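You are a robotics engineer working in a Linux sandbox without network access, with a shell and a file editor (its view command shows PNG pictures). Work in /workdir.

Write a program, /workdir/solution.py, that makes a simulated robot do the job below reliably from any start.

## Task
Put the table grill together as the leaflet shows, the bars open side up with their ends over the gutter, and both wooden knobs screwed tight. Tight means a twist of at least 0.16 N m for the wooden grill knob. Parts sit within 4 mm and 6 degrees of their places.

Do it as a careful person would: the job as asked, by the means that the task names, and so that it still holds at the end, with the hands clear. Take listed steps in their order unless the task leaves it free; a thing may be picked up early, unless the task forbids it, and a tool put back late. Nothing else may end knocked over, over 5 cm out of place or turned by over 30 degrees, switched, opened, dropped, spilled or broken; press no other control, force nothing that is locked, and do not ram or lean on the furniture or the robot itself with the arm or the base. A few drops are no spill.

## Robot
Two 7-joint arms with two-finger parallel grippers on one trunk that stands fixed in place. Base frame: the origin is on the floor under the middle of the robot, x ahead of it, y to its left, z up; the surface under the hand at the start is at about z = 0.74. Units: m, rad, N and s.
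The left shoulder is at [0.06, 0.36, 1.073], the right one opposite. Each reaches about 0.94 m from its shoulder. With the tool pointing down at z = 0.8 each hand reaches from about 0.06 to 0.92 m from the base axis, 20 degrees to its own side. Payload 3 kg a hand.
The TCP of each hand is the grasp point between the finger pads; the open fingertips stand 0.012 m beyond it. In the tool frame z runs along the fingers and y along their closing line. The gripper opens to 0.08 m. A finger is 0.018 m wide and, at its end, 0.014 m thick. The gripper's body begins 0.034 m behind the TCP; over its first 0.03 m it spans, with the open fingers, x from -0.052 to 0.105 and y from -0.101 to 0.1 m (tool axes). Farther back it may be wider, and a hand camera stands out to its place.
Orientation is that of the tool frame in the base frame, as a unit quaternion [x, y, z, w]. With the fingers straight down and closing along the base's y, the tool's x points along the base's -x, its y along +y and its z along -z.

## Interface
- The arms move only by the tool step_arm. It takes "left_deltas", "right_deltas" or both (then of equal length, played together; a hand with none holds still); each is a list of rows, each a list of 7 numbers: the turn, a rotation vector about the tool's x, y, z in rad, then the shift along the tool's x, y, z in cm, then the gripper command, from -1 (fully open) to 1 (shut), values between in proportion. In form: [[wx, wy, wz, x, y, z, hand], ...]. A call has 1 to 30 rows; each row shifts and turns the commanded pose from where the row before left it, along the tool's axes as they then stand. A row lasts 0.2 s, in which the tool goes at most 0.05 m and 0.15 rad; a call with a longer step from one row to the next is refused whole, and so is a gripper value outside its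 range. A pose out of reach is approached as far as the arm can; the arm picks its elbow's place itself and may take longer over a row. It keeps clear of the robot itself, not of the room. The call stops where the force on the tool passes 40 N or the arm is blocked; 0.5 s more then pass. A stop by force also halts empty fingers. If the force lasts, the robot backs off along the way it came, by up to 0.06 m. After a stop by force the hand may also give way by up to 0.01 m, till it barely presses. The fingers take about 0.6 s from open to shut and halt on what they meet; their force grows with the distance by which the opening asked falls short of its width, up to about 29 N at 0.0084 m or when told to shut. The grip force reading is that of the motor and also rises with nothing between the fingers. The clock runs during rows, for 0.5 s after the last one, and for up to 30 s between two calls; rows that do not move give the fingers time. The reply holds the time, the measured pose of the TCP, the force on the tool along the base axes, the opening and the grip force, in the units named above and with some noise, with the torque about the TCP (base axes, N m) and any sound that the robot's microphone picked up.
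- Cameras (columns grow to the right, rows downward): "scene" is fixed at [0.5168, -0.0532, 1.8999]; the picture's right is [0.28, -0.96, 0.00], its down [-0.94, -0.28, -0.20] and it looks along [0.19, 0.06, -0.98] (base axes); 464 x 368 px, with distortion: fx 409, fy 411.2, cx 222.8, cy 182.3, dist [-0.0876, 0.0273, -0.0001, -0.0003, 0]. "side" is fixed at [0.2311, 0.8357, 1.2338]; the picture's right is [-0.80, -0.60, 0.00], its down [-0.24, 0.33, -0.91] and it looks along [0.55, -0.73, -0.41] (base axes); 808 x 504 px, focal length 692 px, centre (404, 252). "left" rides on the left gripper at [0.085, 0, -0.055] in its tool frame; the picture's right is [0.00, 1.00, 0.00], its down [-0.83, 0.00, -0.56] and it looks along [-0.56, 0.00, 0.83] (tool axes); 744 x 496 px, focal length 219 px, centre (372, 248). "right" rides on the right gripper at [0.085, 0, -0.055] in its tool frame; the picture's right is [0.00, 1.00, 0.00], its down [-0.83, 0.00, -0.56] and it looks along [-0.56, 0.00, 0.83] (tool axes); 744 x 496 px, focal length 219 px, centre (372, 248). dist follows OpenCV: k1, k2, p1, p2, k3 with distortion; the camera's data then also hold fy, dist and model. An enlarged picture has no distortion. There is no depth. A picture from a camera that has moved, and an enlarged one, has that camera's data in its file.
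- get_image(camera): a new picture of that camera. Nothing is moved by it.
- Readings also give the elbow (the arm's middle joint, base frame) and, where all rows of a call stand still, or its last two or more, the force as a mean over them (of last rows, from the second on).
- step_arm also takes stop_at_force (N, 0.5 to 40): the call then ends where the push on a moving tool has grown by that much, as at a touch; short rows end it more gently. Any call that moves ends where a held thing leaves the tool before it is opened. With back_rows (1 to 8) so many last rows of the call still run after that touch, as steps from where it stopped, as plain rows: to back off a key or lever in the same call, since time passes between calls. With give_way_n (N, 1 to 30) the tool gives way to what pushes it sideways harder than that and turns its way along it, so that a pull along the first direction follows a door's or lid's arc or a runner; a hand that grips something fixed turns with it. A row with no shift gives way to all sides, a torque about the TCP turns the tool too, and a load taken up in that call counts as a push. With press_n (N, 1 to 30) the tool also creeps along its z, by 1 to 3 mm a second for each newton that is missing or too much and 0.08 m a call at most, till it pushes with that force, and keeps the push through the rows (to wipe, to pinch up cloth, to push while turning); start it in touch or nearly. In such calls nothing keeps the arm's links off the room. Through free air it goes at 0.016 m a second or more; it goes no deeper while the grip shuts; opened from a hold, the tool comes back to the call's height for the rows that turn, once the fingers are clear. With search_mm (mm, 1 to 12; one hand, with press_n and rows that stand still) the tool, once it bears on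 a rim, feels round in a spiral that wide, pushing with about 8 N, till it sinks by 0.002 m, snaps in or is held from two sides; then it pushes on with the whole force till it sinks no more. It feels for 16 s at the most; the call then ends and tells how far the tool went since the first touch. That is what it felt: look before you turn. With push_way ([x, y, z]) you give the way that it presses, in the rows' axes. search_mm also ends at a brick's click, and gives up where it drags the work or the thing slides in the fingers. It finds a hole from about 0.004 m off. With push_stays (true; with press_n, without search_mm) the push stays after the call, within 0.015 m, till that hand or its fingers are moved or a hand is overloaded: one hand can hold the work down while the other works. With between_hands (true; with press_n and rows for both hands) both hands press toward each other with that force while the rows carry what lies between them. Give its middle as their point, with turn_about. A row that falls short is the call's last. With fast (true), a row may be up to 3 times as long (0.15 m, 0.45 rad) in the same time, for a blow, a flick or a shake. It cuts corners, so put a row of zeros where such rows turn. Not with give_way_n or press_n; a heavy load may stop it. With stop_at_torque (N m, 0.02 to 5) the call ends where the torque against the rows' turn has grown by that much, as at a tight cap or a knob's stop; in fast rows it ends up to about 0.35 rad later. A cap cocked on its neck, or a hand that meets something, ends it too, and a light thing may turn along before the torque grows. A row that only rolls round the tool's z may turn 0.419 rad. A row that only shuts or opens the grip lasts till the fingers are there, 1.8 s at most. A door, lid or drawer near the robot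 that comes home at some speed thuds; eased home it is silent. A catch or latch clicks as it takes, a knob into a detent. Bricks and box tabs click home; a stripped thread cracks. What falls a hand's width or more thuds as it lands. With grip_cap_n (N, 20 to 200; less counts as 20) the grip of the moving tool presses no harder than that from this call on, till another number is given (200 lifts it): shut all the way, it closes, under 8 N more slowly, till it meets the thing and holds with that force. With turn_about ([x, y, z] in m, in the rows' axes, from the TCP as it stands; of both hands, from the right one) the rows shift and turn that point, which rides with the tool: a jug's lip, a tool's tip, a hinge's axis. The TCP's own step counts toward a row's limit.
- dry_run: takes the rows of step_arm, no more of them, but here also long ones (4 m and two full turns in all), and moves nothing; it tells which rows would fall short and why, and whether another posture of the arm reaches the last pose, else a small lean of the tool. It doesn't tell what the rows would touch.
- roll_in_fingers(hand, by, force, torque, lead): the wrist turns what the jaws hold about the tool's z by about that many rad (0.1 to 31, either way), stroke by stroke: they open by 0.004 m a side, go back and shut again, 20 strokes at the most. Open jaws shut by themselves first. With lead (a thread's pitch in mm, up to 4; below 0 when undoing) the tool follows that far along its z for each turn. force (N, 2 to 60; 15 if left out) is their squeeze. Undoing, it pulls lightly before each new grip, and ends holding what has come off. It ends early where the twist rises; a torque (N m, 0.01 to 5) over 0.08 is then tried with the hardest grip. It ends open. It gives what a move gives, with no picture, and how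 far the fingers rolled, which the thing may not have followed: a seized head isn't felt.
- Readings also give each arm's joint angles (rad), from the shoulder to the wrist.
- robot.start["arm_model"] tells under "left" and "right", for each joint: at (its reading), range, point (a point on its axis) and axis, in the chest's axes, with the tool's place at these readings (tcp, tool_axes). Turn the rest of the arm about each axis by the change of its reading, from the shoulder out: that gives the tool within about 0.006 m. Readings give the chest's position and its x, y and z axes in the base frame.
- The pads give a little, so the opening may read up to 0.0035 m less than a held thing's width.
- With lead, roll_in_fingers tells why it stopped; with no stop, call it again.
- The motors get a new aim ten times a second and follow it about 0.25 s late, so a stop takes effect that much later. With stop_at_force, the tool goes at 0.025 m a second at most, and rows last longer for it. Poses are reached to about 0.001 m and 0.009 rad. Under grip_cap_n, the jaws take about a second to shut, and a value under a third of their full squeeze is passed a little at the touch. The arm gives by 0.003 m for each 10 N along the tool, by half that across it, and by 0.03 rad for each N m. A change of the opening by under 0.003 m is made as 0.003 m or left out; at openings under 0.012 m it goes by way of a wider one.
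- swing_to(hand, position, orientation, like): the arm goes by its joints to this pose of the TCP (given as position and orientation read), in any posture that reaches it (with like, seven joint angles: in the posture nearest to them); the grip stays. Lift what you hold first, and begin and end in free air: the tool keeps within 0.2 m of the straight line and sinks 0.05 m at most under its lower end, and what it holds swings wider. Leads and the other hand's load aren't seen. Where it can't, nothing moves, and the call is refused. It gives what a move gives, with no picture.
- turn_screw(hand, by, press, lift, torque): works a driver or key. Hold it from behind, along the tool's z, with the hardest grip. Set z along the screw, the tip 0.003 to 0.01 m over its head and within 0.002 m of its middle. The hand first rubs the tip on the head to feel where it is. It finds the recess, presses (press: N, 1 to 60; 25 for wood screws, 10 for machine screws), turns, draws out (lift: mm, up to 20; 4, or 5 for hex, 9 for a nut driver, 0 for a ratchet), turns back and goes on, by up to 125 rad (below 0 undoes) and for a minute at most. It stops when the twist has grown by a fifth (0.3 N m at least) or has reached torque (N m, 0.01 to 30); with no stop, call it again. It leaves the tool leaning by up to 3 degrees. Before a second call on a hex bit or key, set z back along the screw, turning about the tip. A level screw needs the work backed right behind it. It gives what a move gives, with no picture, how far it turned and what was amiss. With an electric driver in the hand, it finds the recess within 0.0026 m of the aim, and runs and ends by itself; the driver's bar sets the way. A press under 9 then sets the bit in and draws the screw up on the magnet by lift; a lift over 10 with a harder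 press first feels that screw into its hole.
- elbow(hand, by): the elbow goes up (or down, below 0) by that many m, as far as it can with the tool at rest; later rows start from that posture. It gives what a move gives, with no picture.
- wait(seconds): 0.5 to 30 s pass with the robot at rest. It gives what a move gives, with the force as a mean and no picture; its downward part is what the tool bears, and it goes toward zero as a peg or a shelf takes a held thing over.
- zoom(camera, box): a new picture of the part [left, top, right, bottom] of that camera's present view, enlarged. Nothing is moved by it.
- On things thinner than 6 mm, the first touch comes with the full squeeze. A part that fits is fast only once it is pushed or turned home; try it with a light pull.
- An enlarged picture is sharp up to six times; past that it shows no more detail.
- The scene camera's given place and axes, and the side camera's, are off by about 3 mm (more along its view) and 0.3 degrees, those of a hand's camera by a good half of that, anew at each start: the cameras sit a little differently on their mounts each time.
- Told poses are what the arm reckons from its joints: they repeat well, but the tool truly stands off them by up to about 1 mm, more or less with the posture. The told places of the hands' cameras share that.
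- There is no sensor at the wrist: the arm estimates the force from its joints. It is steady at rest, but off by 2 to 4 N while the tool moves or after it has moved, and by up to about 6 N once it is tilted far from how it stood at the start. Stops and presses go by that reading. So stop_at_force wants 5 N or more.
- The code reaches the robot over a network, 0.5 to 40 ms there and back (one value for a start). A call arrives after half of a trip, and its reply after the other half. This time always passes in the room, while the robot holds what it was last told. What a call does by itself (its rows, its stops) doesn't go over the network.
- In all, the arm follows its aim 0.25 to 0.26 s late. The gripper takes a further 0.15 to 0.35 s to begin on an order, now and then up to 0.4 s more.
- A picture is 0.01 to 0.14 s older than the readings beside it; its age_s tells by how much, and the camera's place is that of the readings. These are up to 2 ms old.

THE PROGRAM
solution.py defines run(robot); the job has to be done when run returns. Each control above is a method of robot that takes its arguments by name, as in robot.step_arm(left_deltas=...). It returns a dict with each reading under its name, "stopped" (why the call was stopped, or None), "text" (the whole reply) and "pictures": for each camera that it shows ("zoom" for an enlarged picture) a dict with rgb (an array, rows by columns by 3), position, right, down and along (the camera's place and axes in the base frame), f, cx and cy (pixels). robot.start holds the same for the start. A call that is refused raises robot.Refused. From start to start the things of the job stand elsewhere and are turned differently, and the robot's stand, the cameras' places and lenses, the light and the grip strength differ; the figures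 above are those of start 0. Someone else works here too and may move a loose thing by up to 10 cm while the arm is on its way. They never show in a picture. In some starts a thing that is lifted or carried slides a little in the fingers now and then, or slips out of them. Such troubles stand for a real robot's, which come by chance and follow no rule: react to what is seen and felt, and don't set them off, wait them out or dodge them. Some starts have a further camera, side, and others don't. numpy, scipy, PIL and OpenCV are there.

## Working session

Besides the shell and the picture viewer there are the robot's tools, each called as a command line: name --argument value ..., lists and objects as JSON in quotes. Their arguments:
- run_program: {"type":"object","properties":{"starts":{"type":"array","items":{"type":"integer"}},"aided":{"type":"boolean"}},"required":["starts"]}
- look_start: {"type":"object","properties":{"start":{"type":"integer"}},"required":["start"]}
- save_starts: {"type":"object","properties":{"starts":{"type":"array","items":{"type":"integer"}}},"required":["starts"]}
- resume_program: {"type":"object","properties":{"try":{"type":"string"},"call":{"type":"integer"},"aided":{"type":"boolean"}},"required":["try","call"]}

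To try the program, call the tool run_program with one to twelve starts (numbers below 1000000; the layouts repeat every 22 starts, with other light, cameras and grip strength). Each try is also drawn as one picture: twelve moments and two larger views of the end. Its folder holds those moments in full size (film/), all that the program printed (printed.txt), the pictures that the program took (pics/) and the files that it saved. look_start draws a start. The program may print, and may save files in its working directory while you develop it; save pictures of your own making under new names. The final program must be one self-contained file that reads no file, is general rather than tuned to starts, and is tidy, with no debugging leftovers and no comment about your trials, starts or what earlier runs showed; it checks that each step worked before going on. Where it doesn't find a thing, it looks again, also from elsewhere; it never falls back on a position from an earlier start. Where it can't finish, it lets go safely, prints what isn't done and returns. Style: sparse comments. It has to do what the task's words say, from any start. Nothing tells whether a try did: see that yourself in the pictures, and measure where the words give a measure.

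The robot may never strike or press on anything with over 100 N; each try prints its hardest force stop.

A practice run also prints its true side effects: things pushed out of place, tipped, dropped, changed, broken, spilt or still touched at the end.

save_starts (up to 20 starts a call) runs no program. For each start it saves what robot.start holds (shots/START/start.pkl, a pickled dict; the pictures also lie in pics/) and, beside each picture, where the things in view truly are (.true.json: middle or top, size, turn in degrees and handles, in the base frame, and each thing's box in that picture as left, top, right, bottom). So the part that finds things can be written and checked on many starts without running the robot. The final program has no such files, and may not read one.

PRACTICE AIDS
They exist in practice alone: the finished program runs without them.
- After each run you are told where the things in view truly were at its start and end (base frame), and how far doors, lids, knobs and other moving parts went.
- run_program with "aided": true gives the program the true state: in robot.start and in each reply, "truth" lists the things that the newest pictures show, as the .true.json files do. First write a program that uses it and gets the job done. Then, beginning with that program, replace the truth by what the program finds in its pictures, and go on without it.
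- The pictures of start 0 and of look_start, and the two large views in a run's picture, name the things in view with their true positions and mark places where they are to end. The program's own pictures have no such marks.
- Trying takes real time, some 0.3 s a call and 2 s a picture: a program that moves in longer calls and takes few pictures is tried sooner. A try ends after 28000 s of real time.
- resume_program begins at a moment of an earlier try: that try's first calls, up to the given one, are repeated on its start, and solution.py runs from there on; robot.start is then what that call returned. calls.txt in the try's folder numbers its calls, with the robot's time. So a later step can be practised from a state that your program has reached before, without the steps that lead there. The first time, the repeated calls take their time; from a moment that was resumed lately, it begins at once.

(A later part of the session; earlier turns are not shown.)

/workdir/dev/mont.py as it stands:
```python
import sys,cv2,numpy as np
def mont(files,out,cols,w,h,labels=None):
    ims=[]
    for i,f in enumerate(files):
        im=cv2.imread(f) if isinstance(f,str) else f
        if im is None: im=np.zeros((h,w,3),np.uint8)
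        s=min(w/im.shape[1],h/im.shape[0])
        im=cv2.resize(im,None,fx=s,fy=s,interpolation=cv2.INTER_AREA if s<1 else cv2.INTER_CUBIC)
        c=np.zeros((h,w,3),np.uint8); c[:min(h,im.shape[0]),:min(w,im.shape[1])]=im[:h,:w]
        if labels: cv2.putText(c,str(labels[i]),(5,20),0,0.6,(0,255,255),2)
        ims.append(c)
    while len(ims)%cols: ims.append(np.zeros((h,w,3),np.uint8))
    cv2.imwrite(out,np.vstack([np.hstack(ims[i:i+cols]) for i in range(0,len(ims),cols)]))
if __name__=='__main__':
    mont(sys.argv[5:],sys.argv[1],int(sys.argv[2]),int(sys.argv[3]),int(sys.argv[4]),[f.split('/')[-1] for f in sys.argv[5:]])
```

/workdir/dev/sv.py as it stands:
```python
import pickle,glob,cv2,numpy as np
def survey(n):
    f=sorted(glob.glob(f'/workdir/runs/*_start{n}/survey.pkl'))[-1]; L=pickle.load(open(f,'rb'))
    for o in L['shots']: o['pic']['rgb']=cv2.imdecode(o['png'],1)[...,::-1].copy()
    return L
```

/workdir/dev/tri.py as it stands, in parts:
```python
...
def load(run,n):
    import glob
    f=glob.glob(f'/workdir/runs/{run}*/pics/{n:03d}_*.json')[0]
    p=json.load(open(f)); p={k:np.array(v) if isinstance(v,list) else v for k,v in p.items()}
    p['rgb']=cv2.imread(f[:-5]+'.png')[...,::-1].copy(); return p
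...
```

View /workdir/out/m1.png

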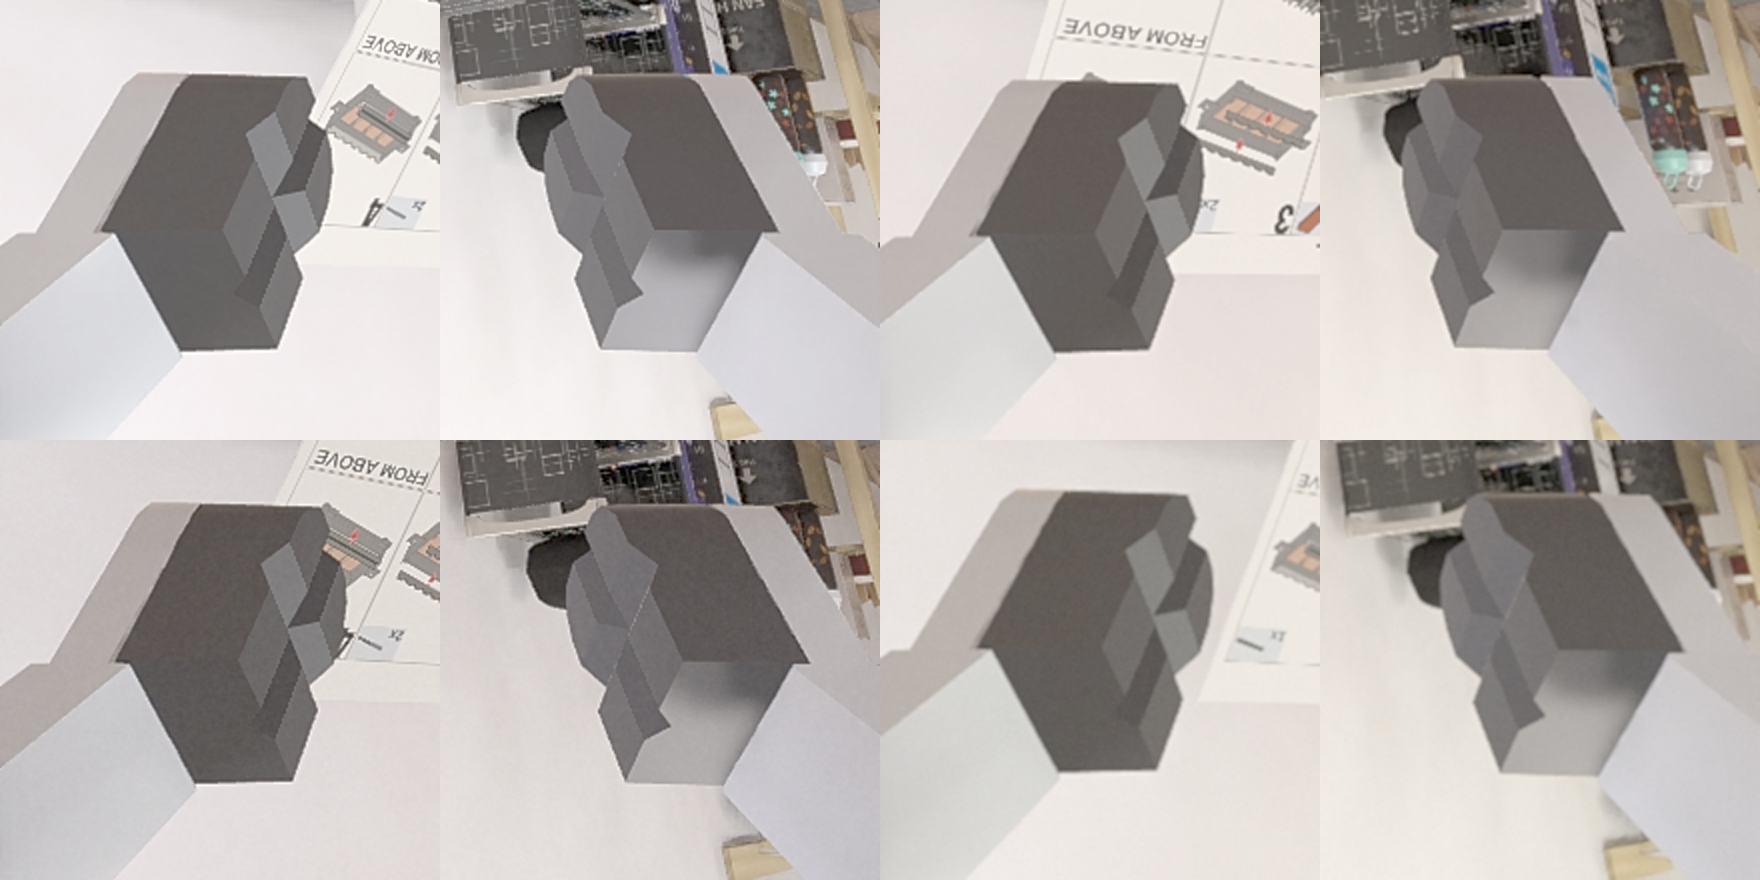

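```bash
mkdir -p /workdir/src; cd /workdir; cat > src/00_head.py <<'E'
"""Assembles the table grill. Lengths are in mm, angles in degrees, poses are 4 x 4 matrices."""
import functools
import itertools

import cv2
import numpy as np
from numpy.lib.stride_tricks import sliding_window_view
from scipy.spatial import ConvexHull
from scipy.spatial.transform import Rotation

cv2.setNumThreads(1)
RANDOM = np.random.default_rng(0)
norm = np.linalg.norm
inv = np.linalg.inv


# ---------------------------------------------------------------- poses

def pose(place=(0, 0, 0), axes=np.eye(3)):
    T = np.eye(4)
    T[:3, :3], T[:3, 3] = axes, place
    return T


def shift(x=0, y=0, z=0):
    return pose((x, y, z))


def turn(axis, degrees):
    i, j = {'x': (1, 2), 'y': (2, 0), 'z': (0, 1)}[axis]
    c, s = np.cos(np.radians(degrees)), np.sin(np.radians(degrees))
    T = np.eye(4)
    T[i, i], T[i, j], T[j, i], T[j, j] = c, -s, s, c
    return T


def apply(T, points):
    return points @ T[:3, :3].T + T[:3, 3]


def nudged(T, step):
    """T shifted and turned (in rad) about its own origin, along the base axes."""
    return pose(T[:3, 3] + step[:3], Rotation.from_rotvec(step[3:]).as_matrix() @ T[:3, :3])


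def step_between(A, B):
    return np.r_[B[:3, 3] - A[:3, 3], Rotation.from_matrix(B[:3, :3] @ A[:3, :3].T).as_rotvec()]


def gap(A, B):
    step = step_between(A, B)
    return norm(step[:3]), np.degrees(norm(step[3:]))


def heading(direction):
    return np.degrees(np.arctan2(direction[1], direction[0]))


def wrap(degrees):
    return (degrees + 180) % 360 - 180


def unit(v):
    return v / np.maximum(norm(v, axis=-1, keepdims=True), 1e-9)


def spread(shifts, turns, axes=np.eye(3)):
    """Square root of a pose covariance, from deviations along and about the given axes."""
    root = np.zeros((6, 6))
    root[:3, :3], root[3:, 3:] = axes * shifts, axes * np.radians(turns)
    return root
E
cat > src/10_shapes.py <<'E'


# ---------------------------------------------------------------- shapes

def box(x, y, z):
    return np.array(list(itertools.product(x, y, z)), float)


def prism(axis, span, outline):
    return np.array([np.insert(np.array(p, float), axis, s) for s in span for p in outline])


def lathe(profile, x=0, y=0, sides=16):
    angles = np.arange(sides) * 2 * np.pi / sides
    return np.array([[x + r * np.cos(a), y + r * np.sin(a), z] for r, z in profile for a in angles])


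class Solid:
    """A union of convex pieces, with points sampled along its edges."""

    def __init__(self, pieces, step=4, crease=0.9):
        self.corners = np.vstack(pieces)
        self.radius = norm(self.corners, axis=1).max()
        planes, edges = [], []
        for piece in pieces:
            hull = ConvexHull(piece)
            faces = hull.equations
            planes.append(faces[np.unique(faces.round(4), axis=0, return_index=True)[1]])
            for face, k in itertools.product(range(len(faces)), range(3)):
                other = hull.neighbors[face, k]
                if other > face and faces[face, :3] @ faces[other, :3] < 0.9999:
                    a, b = piece[np.delete(hull.simplices[face], k)]
                    count = int(np.ceil(norm(b - a) / step))
                    edges += [[a + (b - a) * (i + .5) / count, unit(b - a), faces[face, :3], faces[other, :3]]
                              for i in range(count)]
        self.planes = np.vstack(planes).astype(np.float32)
        self.first = np.cumsum([0] + [len(p) for p in planes[:-1]])
        points, tangents, left, right = np.array(edges).transpose(1, 0, 2)
        smooth = (left * right).sum(1) > crease
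        # An edge that is buried, or lies flat in the union's surface, is no edge.
        covered = sum(self.distance(points + .25 * (np.cos(a) * left + np.sin(a) * np.cross(tangents, left))) < 0
                      for a in (np.arange(24) + .5) * np.pi / 12)
        keep = ((covered != 12) | smooth) & (covered < 24)
        self.points, self.tangents, self.left, self.right, self.smooth = (
            a[keep] for a in (points, tangents, left, right, smooth))
        self.glances = {}

    def distance(self, points):
        heights = points.astype(np.float32) @ self.planes[:, :3].T + self.planes[:, 3]
        return np.maximum.reduceat(heights, self.first, axis=1).min(1)

    def hides(self, eye, points, margin=-0.15):
        start = self.planes[:, :3] @ eye.astype(np.float32) + self.planes[:, 3] - np.float32(margin)
        rate = (points - eye).astype(np.float32) @ self.planes[:, :3].T
        cross = -start / np.where(rate == 0, np.float32(1e-9), rate)
        enter = np.maximum.reduceat(np.where(rate < 0, cross, 0), self.first, axis=1)
        leave = np.minimum.reduceat(np.where(rate >= 0, cross, 1), self.first, axis=1)
        return (np.maximum(enter, 0) < np.minimum(leave, 1)).any(1)

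    def outline(self, eye, stride=1):
        sight = eye - self.points
        left, right = (sight * self.left).sum(1) > 0, (sight * self.right).sum(1) > 0
        index = np.flatnonzero(np.where(self.smooth, left != right, left | right))[::stride]
        return index[~self.hides(eye, self.points[index])]

    def glance(self, eye, count):
        """A few edge points seen from roughly that side, as many across the long axis as along it."""
        key = tuple(np.round(unit(eye) * 7).astype(int))
        if key not in self.glances:
            self.glances[key] = self.outline(unit(np.array(key, float)) * 700, 1 + len(self.points) // 900)
        index = self.glances[key]
        lengthwise = abs(self.tangents[index, 0]) > .95
        groups = [g for g in (index[lengthwise], index[~lengthwise]) if len(g)]
        return np.concatenate([g[np.linspace(0, len(g) - 1, count // len(groups)).astype(int)] for g in groups])


STUD_U, STUD_TOP, EAR_TOP = 173, 78, 62


def body_pieces():
    """Origin on the table under the middle of the box, x along it, the gutter's brackets toward -y."""
    pieces = [box((-143, 143), (-88, 88), (16, 20))]
    for side in (-1, 1):
        half = [box((140, 143), (-88, 88), (20, 82)),
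                box((143, 192), (-20, 20), (59, EAR_TOP)),
                lathe([(4, EAR_TOP), (4, STUD_TOP - 1), (3, STUD_TOP)], STUD_U),
                box((100, 137), (-123, -88), (42, 46)),
                box((134, 137), (-121, -88), (46, 59)),
                prism(0, (100, 137), [(-119, 46), (-123, 46), (-123, 59), (-122, 59), (-119, 52)])]
        for edge, floor in ((-1, 56), (1, 62)):
            half.append(lathe([(11, 0), (11, 16)], 128, 73 * edge))
            half.append(box((129, 140), (72 * edge - 6.5, 72 * edge + 6.5), (floor - 5.5, floor)))
            for cheek in (-1, 1):
                profile = [(2.5, floor), (6.5, floor), (6.5, 82), (5, 82), (2.5, 75)]
                half.append(prism(0, (129, 140), [(72 * edge + cheek * v, z) for v, z in profile]))
        for pocket, cheek in itertools.product((31.5, 94.5), (-1, 1)):
            profile = [(24, 20), (29, 20), (29, 27), (26, 27)]
            half.append(prism(1, (-45, 45), [(pocket + cheek * u, z) for u, z in profile]))
        pieces += [piece * (side, 1, 1) for piece in half]
        pieces.append(box((-140, 140), (85 * side, 88 * side), (20, 70)))
        profile = [(56.8, 20), (61.3, 20), (61.3, 27), (58.7, 27)]
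        pieces.append(prism(0, (-125, 125), [(side * v, z) for v, z in profile]))
    return pieces


def bearer_pieces():
    notches = (np.arange(6) - 2.5) * 42
    starts = [[(-139, -15), (-139, 15)]] + [[(x, -15), (x, 5), (x + 12.8, 15)] for x in notches]
    ends = [[(x, -15), (x, 5), (x - 12.8, 15)] for x in notches] + [[(139, -15), (139, 15)]]
    return [prism(1, (-2, 2), a + b) for a, b in zip(starts, ends)]


def gutter_pieces():
    pieces = [box((-132, 132), (-14.5, 14.5), (-11, -9.8))]
    for side in (-1, 1):
        pieces.append(box((-132, 132), (13.3 * side, 14.5 * side), (-9.8, 11)))
        pieces.append(box((129 * side, 132 * side), (-13.3, 13.3), (-9.8, 11)))
    return pieces


def bar_pieces():
    flank = [(0, -8.65), (12, .95), (10.5, 1.6), (0, -6.15)]
    wall = [(12, .95), (10.5, 1.6), (10.5, 8.65), (12, 8.65)]
    return [prism(0, (-98, 98), [(side * y, z) for y, z in part]) for side in (-1, 1) for part in (flank, wall)]


def knob_pieces():
    """The axis is x, from the bored neck to the head."""
    profiles = ([(12, -26), (12, -8)], [(12, -8), (16, -.5), (16, 21.5), (11, 26)], [(4.5, -26.3), (4.5, -26)])
    return [lathe(profile, sides=24)[:, [2, 0, 1]] for profile in profiles]


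@functools.lru_cache(None)
def hand_solid(opening):
    pieces = [prism(1, (-101, 101), [(-20, -34), (20, -34), (31, -55), (31, -105), (-31, -105), (-31, -55)]),
              box((-52, -30), (-17, 17), (-90, -38)),
              prism(1, (-16, 16), [(72, -52), (95, -43), (114, -68), (96, -90), (72, -90)]),
              box((30, 80), (-10, 10), (-100, -70)),
              lathe([(46, -105), (46, -260)], sides=8)]
    for side in (-1, 1):
        face = opening / 2
        pieces.append(box((-9, 9), (face * side, (face + 14) * side), (-7, 12)))
        flare = [(3, -7), (15, -7), (27, -25), (27, -34), (10, -34)]
        pieces.append(prism(0, (-10, 10), [((face + y) * side, z) for y, z in flare]))
    return Solid(pieces, step=14)
E
cat > src/20_vision.py <<'E'


# ---------------------------------------------------------------- pictures and model fitting

def thin_edges(image):
    """Strength (0 to 1) and direction (in eighths of a half turn) of an image's edges."""
    gx, gy = (cv2.Sobel(image, cv2.CV_32F, *order, scale=1 / 8) for order in ((1, 0), (0, 1)))
    xx, yy, xy = (np.einsum('ijk,ijk->ij', a, b) for a, b in ((gx, gx), (gy, gy), (gx, gy)))
    size = np.sqrt(xx + yy)
    angle = np.arctan2(cv2.GaussianBlur(2 * xy, (0, 0), 1), cv2.GaussianBlur(xx - yy, (0, 0), 1)) / 2
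    rows, columns = np.indices(size.shape, np.float32)
    du, dv = np.cos(angle), np.sin(angle)
    ridge = ((size >= cv2.remap(size, columns + du, rows + dv, cv2.INTER_LINEAR))
             & (size > cv2.remap(size, columns - du, rows - dv, cv2.INTER_LINEAR)))
    return ridge * edge_strength(size, grain(size)), (angle * np.float32(8 / np.pi) + 4) % 8


def grain(gradient):
    sample = gradient[::3, ::3]
    return float(np.percentile(sample[sample > 0], 25)) if sample.any() else 1.


def edge_strength(gradient, noise):
    above = np.maximum(gradient - 1.5 * noise, 0)
    return above / (above + 1.5 * noise + 1)


def edge_maps(edges, blur, shrink=1):
    """For eight directions, how much nearer to an edge each pixel is than its surroundings are."""
    strength, direction = edges
    maps = []
    for k in range(8):
        lines = strength * np.clip(1.6 - abs((direction - k + 4) % 8 - 4), 0, 1)
        lines = cv2.resize(lines, None, fx=1 / shrink, fy=1 / shrink, interpolation=cv2.INTER_AREA)
        near = np.minimum(cv2.GaussianBlur(lines, (0, 0), blur / shrink) * (2.5 * blur), 1)
        width = int(10 * blur / shrink) | 1
        maps.append((120 * (near - .7 * cv2.blur(near, (width, width)))).astype(np.int8))
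    return np.array(maps)


def direction_bins(tangents):
    return np.round(np.arctan2(tangents[..., 1], tangents[..., 0]) * 8 / np.pi).astype(int) % 8


class Thing:
    def __init__(self, kind, T):
        self.kind, self.solid, self.T = kind, kind.solid, T
        self.match = 0

    @property
    def place(self):
        return self.T[:3, 3]


class View:
    """An undistorted picture. Its camera T may be corrected by a fit, as far as doubt allows."""

    def __init__(self, rgb, T, focal, centre, doubt, hands=()):
        self.rgb, self.T, self.focal, self.centre, self.doubt, self.hands = rgb, T, focal, centre, doubt, hands
        self.image = cv2.GaussianBlur(np.sqrt(rgb.astype(np.float32) + 4) * 16, (0, 0), .8)
        self.size = np.array(rgb.shape[1::-1])
        self.noise = grain(norm(self.image[2:, 1:-1] - self.image[:-2, 1:-1], axis=2) / 2 ** .5)
        self.maps = {}

    @property
    def eye(self):
        return self.T[:3, 3]

    def project(self, points):
        local = (points - self.eye) @ self.T[:3, :3]
        return self.centre + self.focal * local[..., :2] / np.maximum(local[..., 2:], 1e-3)

    def depth(self, points):
        return (points - self.eye) @ self.T[:3, 2]

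    def shows(self, points, others=()):
        pixels = self.project(points)
        seen = ((pixels > 5) & (pixels < self.size - 6)).all(1)
        blockers = [(solid, T, 1.5) for solid, T in self.hands] + [(o.solid, o.T, -.15) for o in others]
        for solid, T, margin in blockers:
            back = inv(T)
            eye, local = apply(back, self.eye), apply(back, points)
            sight = unit(local - eye)
            near = np.flatnonzero(seen & (norm(np.cross(sight, eye), axis=1) < solid.radius))
            if len(near):
                seen[near] = ~solid.hides(eye, local[near], margin)
        return seen

    def visible(self, thing, others, most=500):
        solid = thing.solid
        index = solid.outline(apply(inv(thing.T), self.eye), 1 + len(solid.points) // (3 * most))
        return index[self.shows(apply(thing.T, solid.points[index]), [o for o in others if o is not thing])]

    def edge_maps(self, level):
        if not self.maps:
            self.maps['edges'] = thin_edges(self.image)
        if level not in self.maps:
            self.maps[level] = edge_maps(self.maps['edges'], 1.2 * 2 ** level, 2 ** level)
        return self.maps[level]

    def edges_near(self, points, tangents, reach):
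        """Offsets and strengths of the edges that run beside the model's points, and the pixel normals."""
        pixels = self.project(points)
        along = self.project(points + .1 * tangents) - pixels
        length = norm(along, axis=1) * 10
        along = unit(along)
        normal = along[:, ::-1] * (-1, 1)
        offsets = np.arange(-reach - 2, reach + 3)
        profile = 0
        for slide in np.linspace(-1, 1, 5):
            grid = (pixels + along * np.minimum(3, 1.5 * length[:, None]) * slide)[:, None]
            grid = (grid + offsets[:, None] * normal[:, None]).astype(np.float32)
            profile = profile + cv2.remap(self.image, grid, None, cv2.INTER_LINEAR, borderMode=cv2.BORDER_REPLICATE)
        slope = norm(profile[:, 2:] - profile[:, :-2], axis=2) / 10
        before, here, after = slope[:, :-2], slope[:, 1:-1], slope[:, 2:]
        fine = np.clip(.5 * (before - after) / np.minimum(before - 2 * here + after, -1e-6), -.5, .5)
        strength = edge_strength(here, .7 * self.noise) * ((here > before) & (here >= after))
        return offsets[2:-2] + fine, strength, normal

    def plan_view(self, low, size, step, height, image=None):
        """The picture as it falls on the level plane at that height; rows run along y."""
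        axes = self.T[:3, :3].T
        corner = np.r_[low, height] - self.eye
        camera = np.array([[self.focal, 0, self.centre[0]], [0, self.focal, self.centre[1]], [0, 0, 1]])
        warp = camera @ np.c_[axes[:, :2] * step, axes @ corner]
        return cv2.warpPerspective(self.image if image is None else image, warp, tuple(map(int, size)),
                                   flags=cv2.INTER_LINEAR | cv2.WARP_INVERSE_MAP)


def balance(tangents):
    """Weights under which the few edges across a part count nearly as much as its long ones."""
    lengthwise = abs(tangents[:, 0]) > .95
    share = lengthwise.mean()
    weights = np.where(lengthwise, 1 / (share + .1), 1 / (1.1 - share))
    return weights / weights.sum()


def grope(thing, views, doubt, others=(), tries=1500):
    """Annealed random search for the pose near the thing's present one that lies best on the edges."""
    solid, start, sights = thing.solid, thing.T, []
    for view in views:
        index = view.visible(thing, others)
        if len(index) > 8:
            weights = np.cumsum(balance(solid.tangents[index]))
            index = index[np.searchsorted(weights, (np.arange(110) + .5) / 110)]
            sights.append((view, solid.points[index] @ start[:3, :3].T, solid.tangents[index] @ start[:3, :3].T))
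    if not sights:
        return
    reach = norm(doubt[:3], axis=0).max() + .3 * solid.radius * norm(doubt[3:], axis=0).max()
    samples, width = RANDOM.normal(size=(tries, 6)) * 1.3, .45
    while True:
        steps = samples @ doubt.T
        turns = Rotation.from_rotvec(steps[:, 3:]).as_matrix().transpose(0, 2, 1)
        score = -(samples ** 2).sum(1) * .35
        for view, arms, tangents in sights:
            points = arms @ turns + (start[:3, 3] + steps[:, :3])[:, None]
            pixels = view.project(points)
            bins = direction_bins(view.project(points + .1 * tangents @ turns) - pixels)
            blur = .6 * width * reach * view.focal / view.depth(start[:3, 3])
            level = int(np.clip(np.round(np.log2(max(blur, 1) / 1.2)), 0, 3))
            maps = view.edge_maps(level)
            cells = np.clip((pixels + .5) / 2 ** level, 0, np.array(maps.shape[:0:-1]) - 1).astype(int)
            score += maps[bins, cells[..., 1], cells[..., 0]].mean(1) / len(sights)
        best = samples[np.argsort(-score)[:40]]
        if width * reach < .4:
            break
        samples = np.r_[best, np.repeat(best, 12, 0) + RANDOM.normal(size=(480, 6)) * width]
        width *= .65
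    thing.T = nudged(start, doubt @ best[0])


def fit(doubts, views, others=(), blurs=(2, 1.5, 1.1, .9, .8, .7)):
    """Pulls the things (keys of doubts) and the cameras onto the edges; sets each thing's match."""
    blocks = list(doubts) + list(views)
    roots = list(doubts.values()) + [view.doubt for view in views]
    state = np.zeros(6 * len(blocks))
    everything = list({*others, *doubts})
    for count, blur in enumerate(blurs):
        if count in (0, 3):
            seen = [(i, j, blocks[j].visible(thing, everything))
                    for i, thing in enumerate(doubts) for j in range(len(doubts), len(blocks))]
        normal, pull, hits = np.eye(len(state)), -state, [[] for _ in doubts]
        for i, j, index in seen:
            thing, view = blocks[i], blocks[j]
            if len(index) < 6:
                continue
            points, tangents = apply(thing.T, thing.solid.points[index]), thing.solid.tangents[index]
            depth = view.depth(points)
            width = (blur * np.hypot(1, .35 * view.focal / depth))[:, None]
            offsets, strength, across = view.edges_near(points, tangents @ thing.T[:3, :3].T, int(3 * width.mean()) + 4)
            votes = strength * np.exp(-(offsets / width) ** 2 / 2)
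            total = votes.sum(1)
            error = (votes * offsets).sum(1) / np.maximum(total, 1e-9)
            slant = (across * (view.project(points) - view.centre)).sum(1)
            slope = np.c_[across * view.focal, -slant] @ view.T[:3, :3].T / depth[:, None]
            J = np.c_[np.c_[slope, np.cross(points - thing.place, slope)] @ roots[i],
                      -np.c_[slope, np.cross(points - view.eye, slope)] @ roots[j]]
            weight = total / (total + .3) * (blur / width[:, 0] / 1.5) ** 2
            slots = np.r_[6 * i:6 * i + 6, 6 * j:6 * j + 6]
            normal[np.ix_(slots, slots)] += J.T @ (J * weight[:, None])
            pull[slots] += J.T @ (weight * error)
            chance = strength.mean(1) * 2.5 * width[:, 0]
            hits[i].append(np.c_[np.minimum(total, 1) - .5 * np.minimum(chance, 1), abs(tangents[:, 0]) > .95])
        step = 1.25 * np.linalg.solve(normal, pull)
        state += step
        for k, block in enumerate(blocks):
            block.T = nudged(block.T, roots[k] @ step[6 * k:6 * k + 6])
    for thing, found in zip(doubts, hits):
        value, lengthwise = np.vstack(found or [np.zeros((0, 2))]).T
        thing.parts = [value[lengthwise == k].sum() / ((lengthwise == k).sum() + 2) for k in (0, 1)]
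        thing.seen = len(value)
        thing.match = np.sqrt(np.prod(np.maximum(thing.parts, 0)))
    covariance = inv(normal)
    for k, thing in enumerate(doubts):
        thing.error = np.sqrt(np.diag(roots[k] @ covariance[6 * k:6 * k + 6, 6 * k:6 * k + 6] @ roots[k].T))
E
cat > dev/build.py <<'E'
import glob,sys,re
def text(dev=True,upto='99'):
    s=''.join(open(f).read() for f in sorted(glob.glob('/workdir/src/[0-9]*.py')) if f.split('/')[-1][:2]<=upto and (dev or 'dev' not in f.split('/')[-1]))
    if not dev: s=''.join(l for l in s.splitlines(True) if not l.rstrip().endswith('# DEV'))
    return s
if __name__=='__main__':
    open('/workdir/solution.py','w').write(text('final' not in sys.argv))
E
cat > dev/core.py <<'E'
import sys,os; os.environ['OPENBLAS_NUM_THREADS']='1'; sys.path.insert(0,'/workdir/dev')
import build,time,pickle,glob,json
open('/workdir/out/_core.py','w').write(build.text())
exec(compile(build.text(),'/workdir/out/_core.py','exec'))
from mont import mont
from sv import survey
np.set_printoptions(precision=2,suppress=True,linewidth=200)
def draw(view,things,others=(),gamma=.65,r=14,crop=None):
    im=(255*(view.rgb[...,::-1]/255.)**gamma).astype(np.uint8).copy(); allp=[]
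    for k,t in enumerate(things):
        idx=view.visible(t,list(others)+list(things),most=2000); uv=view.project(apply(t.T,t.solid.points[idx])); allp.append(uv)
        for a,b in uv: cv2.circle(im,(int(a*16),int(b*16)),r,[(0,255,0),(255,255,0),(0,255,255),(255,0,255)][k%4],-1,cv2.LINE_AA,4)
    if crop is not None and len(np.vstack(allp)):
        uv=np.vstack(allp); lo=np.maximum(uv.min(0)-crop,0).astype(int); hi=(uv.max(0)+crop).astype(int); im=im[lo[1]:hi[1],lo[0]:hi[0]]
    return im
E
cd dev; cat > fit_pad.py <<'E'
from core import *
from scipy.optimize import least_squares
views=[]
for n in (0,1,2,3,4,7,8,9,11,12,14,16,17,20):
    for o in survey(n)['shots']:
        if o['tag']=='fingers':
            p=o['pic']; h=o['cam']; r=o['read']
            C=pose(p['position']*1000,np.c_[p['right'],p['down'],p['along']])
            Tt=pose(np.array(r[h+'_position'])*1000,Rotation.from_quat(r[h+'_orientation']).as_matrix())
            if n<2: print(inv(Tt)@C, r[h+'_grip_width'])
            views.append((p,h))
E
python3 fit_pad.py
```

```text
[[ -0.    -0.83  -0.56  84.4 ]
 [  1.    -0.     0.     0.25]
 [ -0.    -0.56   0.83 -55.54]
 [  0.     0.     0.     1.  ]] 0.08
[[  0.    -0.83  -0.56  84.45]
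 [  1.     0.    -0.     0.08]
 [  0.    -0.56   0.83 -56.1 ]
 [  0.     0.     0.     1.  ]] 0.08
[[ -0.    -0.83  -0.56  84.92]
 [  1.    -0.    -0.     0.23]
 [  0.    -0.56   0.83 -55.4 ]
 [  0.     0.     0.     1.  ]] 0.08
[[ -0.    -0.83  -0.56  84.65]
 [  1.     0.    -0.     0.09]
 [  0.    -0.56   0.83 -55.87]
 [  0.     0.     0.     1.  ]] 0.08
```

```bash
cd /workdir/dev; cat > t.py <<'E'
from core import *
np.set_printoptions(precision=4)
for s in range(0,26,4):
    r=pickle.load(open(f'../shots/{s}/start.pkl','rb'))
    for h in ('left','right'):
        p=r['pictures'][h]; C=pose(p['position']*1000,np.c_[p['right'],p['down'],p['along']])
        Tt=pose(np.array(r[h+'_position'])*1000,Rotation.from_quat(r[h+'_orientation']).as_matrix()); M=inv(Tt)@C
        print(s,h,M[:3,3],M[:3,2],p['f'],p['cx'],p['cy'],p['rgb'].shape, r['chest position'])
E
python3 t.py
```

```text
0 left [ 84.8  -0.3 -55.7] [-0.563   0.0007  0.8265] 218.9 372.0 248.0 (496, 744, 3) [0.0, 0.0, 1.0731]
0 right [ 85.2878   0.2    -56.1707] [-0.563   0.0006  0.8264] 218.9 372.0 248.0 (496, 744, 3) [0.0, 0.0, 1.0731]
4 left [ 85.0894   0.     -55.3703] [-0.5618 -0.0015  0.8272] 218.9 372.0 248.0 (496, 744, 3) [0.0, 0.0, 1.0729]
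4 right [ 84.7  -0.1 -55.7] [-0.5626 -0.0005  0.8268] 218.9 372.0 248.0 (496, 744, 3) [0.0, 0.0, 1.0729]
8 left [ 85.4002   0.0292 -55.5   ] [-0.5634 -0.0007  0.8262] 218.9 372.0 248.0 (496, 744, 3) [0.0, 0.0002, 1.0729]
8 right [ 84.9   0.  -56.2] [-0.5626 -0.0012  0.8267] 218.9 372.0 248.0 (496, 744, 3) [0.0, 0.0002, 1.0729]
12 left [ 84.7004   0.1306 -55.7   ] [-0.5616 -0.0002  0.8275] 218.9 372.0 248.0 (496, 744, 3) [-0.0001, -0.0002, 1.073]
12 right [ 85.3  -0.2 -55.8] [-0.5617 -0.0014  0.8274] 218.9 372.0 248.0 (496, 744, 3) [-0.0001, -0.0002, 1.073]
16 left [ 85.5   0.2 -55.1] [-0.5615 -0.0004  0.8274] 218.9 372.0 248.0 (496, 744, 3) [0.0001, -0.0, 1.073]
16 right [ 85.2   0.  -55.8] [-0.5619 -0.0002  0.8272] 218.9 372.0 248.0 (496, 744, 3) [0.0001, -0.0, 1.073]
20 left [ 84.7891   0.0807 -55.5698] [-0.5606 -0.0005  0.828 ] 218.9 372.0 248.0 (496, 744, 3) [-0.0001, 0.0, 1.073]
20 right [ 85.1  -0.1 -55.8] [-0.5619  0.0002  0.8273] 218.9 372.0 248.0 (496, 744, 3) [-0.0001, 0.0, 1.073]
24 left [ 85.2   0.  -55.5] [-0.5623  0.0005  0.8269] 218.9 372.0 248.0 (496, 744, 3) [0.0, -0.0001, 1.0728]
24 right [ 84.9126   0.     -56.2303] [-0.5631  0.001   0.8265] 218.9 372.0 248.0 (496, 744, 3) [0.0, -0.0001, 1.0728]
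```

```bash
cd /workdir/dev; cat > t.py <<'E'
from core import *
np.set_printoptions(precision=2)
for n in (0,4,9):
    for h in ('left','right'):
      for o in survey(n)['shots']:
        if o['cam']==h:
            p=o['pic']; r=o['read']
            C=pose(p['position']*1000,np.c_[p['right'],p['down'],p['along']])
            Tt=pose(np.array(r[h+'_position'])*1000,Rotation.from_quat(r[h+'_orientation']).as_matrix()); M=inv(Tt)@C
            print(n,h,o['tag'],M[:3,3],M[:3,2]*1000,C[:3,3],Tt[:3,3])
E
python3 t.py
```

```text
0 left watch [ 84.51   0.32 -55.49] [-563.35    1.52  826.18] [ 288.4  491.1 1026.4] [ 359.6  419.6 1020.2]
0 left fingers [ 84.4    0.25 -55.54] [-563.23    1.59  826.23] [ 288.4  491.  1026.5] [ 359.6  419.6 1020.2]
0 left top [ 85.03  -0.27 -55.5 ] [-562.9     0.85  826.48] [ 678.3  330.6 1093.1] [ 750.3  330.4 1021.5]
0 left mid [ 84.94   0.01 -55.62] [-563.86    0.16  825.93] [ 624.6  158.9 1067.3] [ 700.8  159.7 1000.2]
0 right watch [ 84.51   0.01 -56.14] [-561.56   -0.39  827.39] [ 288.1 -491.2 1025.9] [ 359.6 -419.5 1019.6]
0 right fingers [ 84.45   0.08 -56.1 ] [-561.51   -0.39  827.47] [ 288.1 -491.1 1025.9] [ 359.6 -419.5 1019.6]
0 right top [ 85.44  -0.09 -56.05] [-563.96    2.38  825.83] [ 678.5 -329.7 1093.9] [ 750.5 -330.  1021.4]
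0 right mid [ 85.28   0.43 -55.69] [-562.99    0.91  826.41] [ 624.1 -160.8 1067.1] [ 700.9 -160.7 1000.2]
4 left watch [ 84.91  -0.13 -55.42] [-563.21   -0.4   826.38] [ 288.3  491.6 1025. ] [ 359.9  420.  1019.7]
4 left fingers [ 84.8   -0.2  -55.47] [-562.93   -0.33  826.45] [ 288.3  491.5 1025.1] [ 359.9  420.  1019.7]
4 left top [ 85.26  -0.2  -55.41] [-561.48   -0.2   827.45] [ 678.7  329.2 1091.3] [ 750.5  329.4 1019.3]
4 left mid [ 85.4    0.09 -55.62] [-562.24   -0.91  826.93] [ 622.8  159.9 1066.5] [699.6 160.3 999.5]
4 right watch [ 84.47  -0.25 -56.08] [-561.69   -1.51  827.3 ] [ 288.4 -491.8 1026.4] [ 359.7 -420.  1019.9]
4 right fingers [ 84.41  -0.18 -56.05] [-561.7    -1.58  827.42] [ 288.4 -491.7 1026.4] [ 359.7 -420.  1019.9]
4 right top [ 85.4   -0.09 -55.58] [-562.12   -0.97  827.11] [ 678.3 -329.9 1092.7] [ 750.2 -330.  1020.5]
4 right mid [ 85.38  -0.04 -55.94] [-562.81    1.15  826.5 ] [ 622.4 -161.1 1066.8] [ 699.4 -161.1  999.8]
9 left watch [ 84.33  -0.24 -55.31] [-562.03   -0.68  827.18] [ 288.3  490.9 1025.8] [ 359.8  420.  1020.2]
9 left fingers [ 84.39  -0.31 -55.35] [-561.92   -0.61  827.23] [ 288.2  490.9 1025.8] [ 359.8  420.  1020.2]
9 left top [ 85.26  -0.01 -55.67] [-561.34   -2.    827.54] [ 678.7  328.5 1090. ] [ 750.3  328.9 1017.6]
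9 left mid [ 85.08  -0.11 -55.72] [-561.61    0.56  827.39] [ 623.9  161.3 1068.7] [ 700.5  161.  1001.8]
9 right watch [ 84.66   0.14 -55.43] [-560.86   -0.92  827.92] [ 289.1 -491.7 1025.2] [ 360.3 -420.  1019.7]
9 right fingers [ 84.61   0.14 -55.52] [-560.76   -0.92  828.09] [ 289.1 -491.7 1025.3] [ 360.3 -420.  1019.7]
9 right top [ 85.85   0.19 -56.07] [-562.78    0.39  826.63] [ 678.2 -330.7 1090.5] [ 750.  -331.5 1017.3]
9 right mid [ 85.05   0.33 -55.78] [-561.08   -1.27  827.75] [ 623.5 -160.8 1069.5] [ 700.2 -160.4 1002.7]
```

```bash
cd /workdir/dev; cat > fit_pad.py <<'E'
from core import *
from types import SimpleNamespace as NS
MOUNT=shift(85,0,-55.7)@turn('y',-34.23)@turn('z',90)
views=[]
for n in (0,1,2,3,4,7,8,9,11,12,14,16,17,20):
    for o in survey(n)['shots']:
        if o['tag']=='fingers':
            p=o['pic']; views.append(View(p['rgb'],MOUNT.copy(),p['f'],np.array([p['cx']-.5,p['cy']-.5]),spread(1.8,.18)))
def segs(g):
    x,f,b,w,r,t,tc=g['x'],g['f'],g['b'],g['w'],g['r'],g['t'],g['tc']; gv=g['gv']
    return [((x,f+1,t),(x,w-1,t)),           # tip silhouette
            ((x,b,r+1),(x,b,tc)),((x,w,r+3),(x,w,tc)),((x,f+1,r),(x,g['b2']-1,r)),((-x,f+.5,r),(-x,g['b2']-1,r)),
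            ((x-1,g['b2'],r),(-x+1,g['b2'],r)),((x-.5,f,r),(gv,f,r)),((-x+.5,f,r),(-gv,f,r)),((x,f,r+.5),(x,f,r+5)),((-x,f,r+.5),(-x,f,r+5))]
G=dict(x=8.75,f=40,b=50.5,b2=50,w=54.5,r=-7,t=11.5,tc=8,gv=4)
def pts(g):
    P=[];Tn=[]
    for s in (1,-1):
        for a,b in segs(g):
            a=np.array(a)*[1,s,1];b=np.array(b)*[1,s,1]
            for t in np.linspace(0,1,6): P.append(a+(b-a)*t);Tn.append(unit(b-a))
    return np.array(P),np.array(Tn)
free=['x','b','b2','w','r','t']; nf=len(free); cams=np.zeros((len(views),6)); S=spread(1.8,.18)
for it,blur in enumerate([9,9,7,7,5,5,4,4,3,3,2,2,2,1.5,1.5,1.2,1,1]):
    P,Tn=pts(G); n=nf+6*len(views); A=np.eye(n); A[:nf,:nf]*=(1e4 if it<4 else .3); b=np.zeros(n); b[nf:]=-cams.ravel(); ws=[];es=[]
    for k,v in enumerate(views):
        v.T=nudged(MOUNT,S@cams[k]); o,s,ac=v.edges_near(P,Tn,int(3*blur)+2); w=s**2*np.exp(-(o/blur)**2/2); tot=w.sum(1); e=(w*o).sum(1)/np.maximum(tot,1e-9); wt=tot/(tot+.3)
        uv=v.project(P); J=np.zeros((len(P),n))
        for i,f in enumerate(free): J[:,i]=((v.project(pts(dict(G,**{f:G[f]+.01}))[0])-uv)*ac).sum(1)/.01
        for i in range(6):
            v.T=nudged(MOUNT,S@(cams[k]+.01*np.eye(6)[i])); J[:,nf+6*k+i]=((v.project(P)-uv)*ac).sum(1)/.01
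        v.T=nudged(MOUNT,S@cams[k]); A+=J.T@(J*wt[:,None])/2; b+=J.T@(wt*e)/2; ws.append(wt); es.append(e)
    d=np.linalg.solve(A,b)*1.2; cams+=d[nf:].reshape(-1,6)
    for i,f in enumerate(free): G[f]+=d[i]
print({k:round(float(v),2) for k,v in G.items()}); C=cams@S.T*[1,1,1,57.3,57.3,57.3]; print(C.mean(0),C.std(0)); print(np.mean(ws,0).reshape(2,-1,6).mean(2)); print(np.mean(es,0).reshape(2,-1,6).mean(2)); print(np.mean(ws,1))
ims=[]
for v in views[:4]:
    im=cv2.resize((255*(v.rgb[...,::-1]/255.)**0.55).astype(np.uint8),None,fx=2,fy=2)
    for a,b in v.project(P)*2+.5: cv2.circle(im,(int(a),int(b)),2,(0,255,0),-1)
    ims+=[im[220:660,:440],im[220:660,-440:]]
mont(ims,'../out/m1.png',4,440,440)
E
python3 fit_pad.py
```

```text
{'x': 8.74, 'f': 40.0, 'b': 49.43, 'b2': 48.47, 'w': 54.24, 'r': -6.23, 't': 8.82, 'tc': 8.0, 'gv': 4.0}
[-0.14 -0.03 -0.    0.03  0.03  0.  ] [1.62 0.93 1.26 0.09 0.04 0.1 ]
[[0.7  0.74 0.71 0.55 0.72 0.75 0.71 0.72 0.73 0.75]
 [0.72 0.74 0.73 0.35 0.74 0.75 0.69 0.47 0.71 0.74]]
[[-0.11 -0.08  0.18 -0.    0.29  0.04  0.02 -0.15  0.05  0.1 ]
 [-0.08 -0.05  0.15  0.18 -0.09  0.04 -0.08  0.64  0.05 -0.38]]
[0.7  0.68 0.67 0.7  0.68 0.71 0.68 0.67 0.68 0.7  0.69 0.69 0.67 0.66 0.68 0.69 0.71 0.69 0.68 0.67 0.7  0.69 0.69 0.7  0.69 0.72 0.69 0.68]
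```

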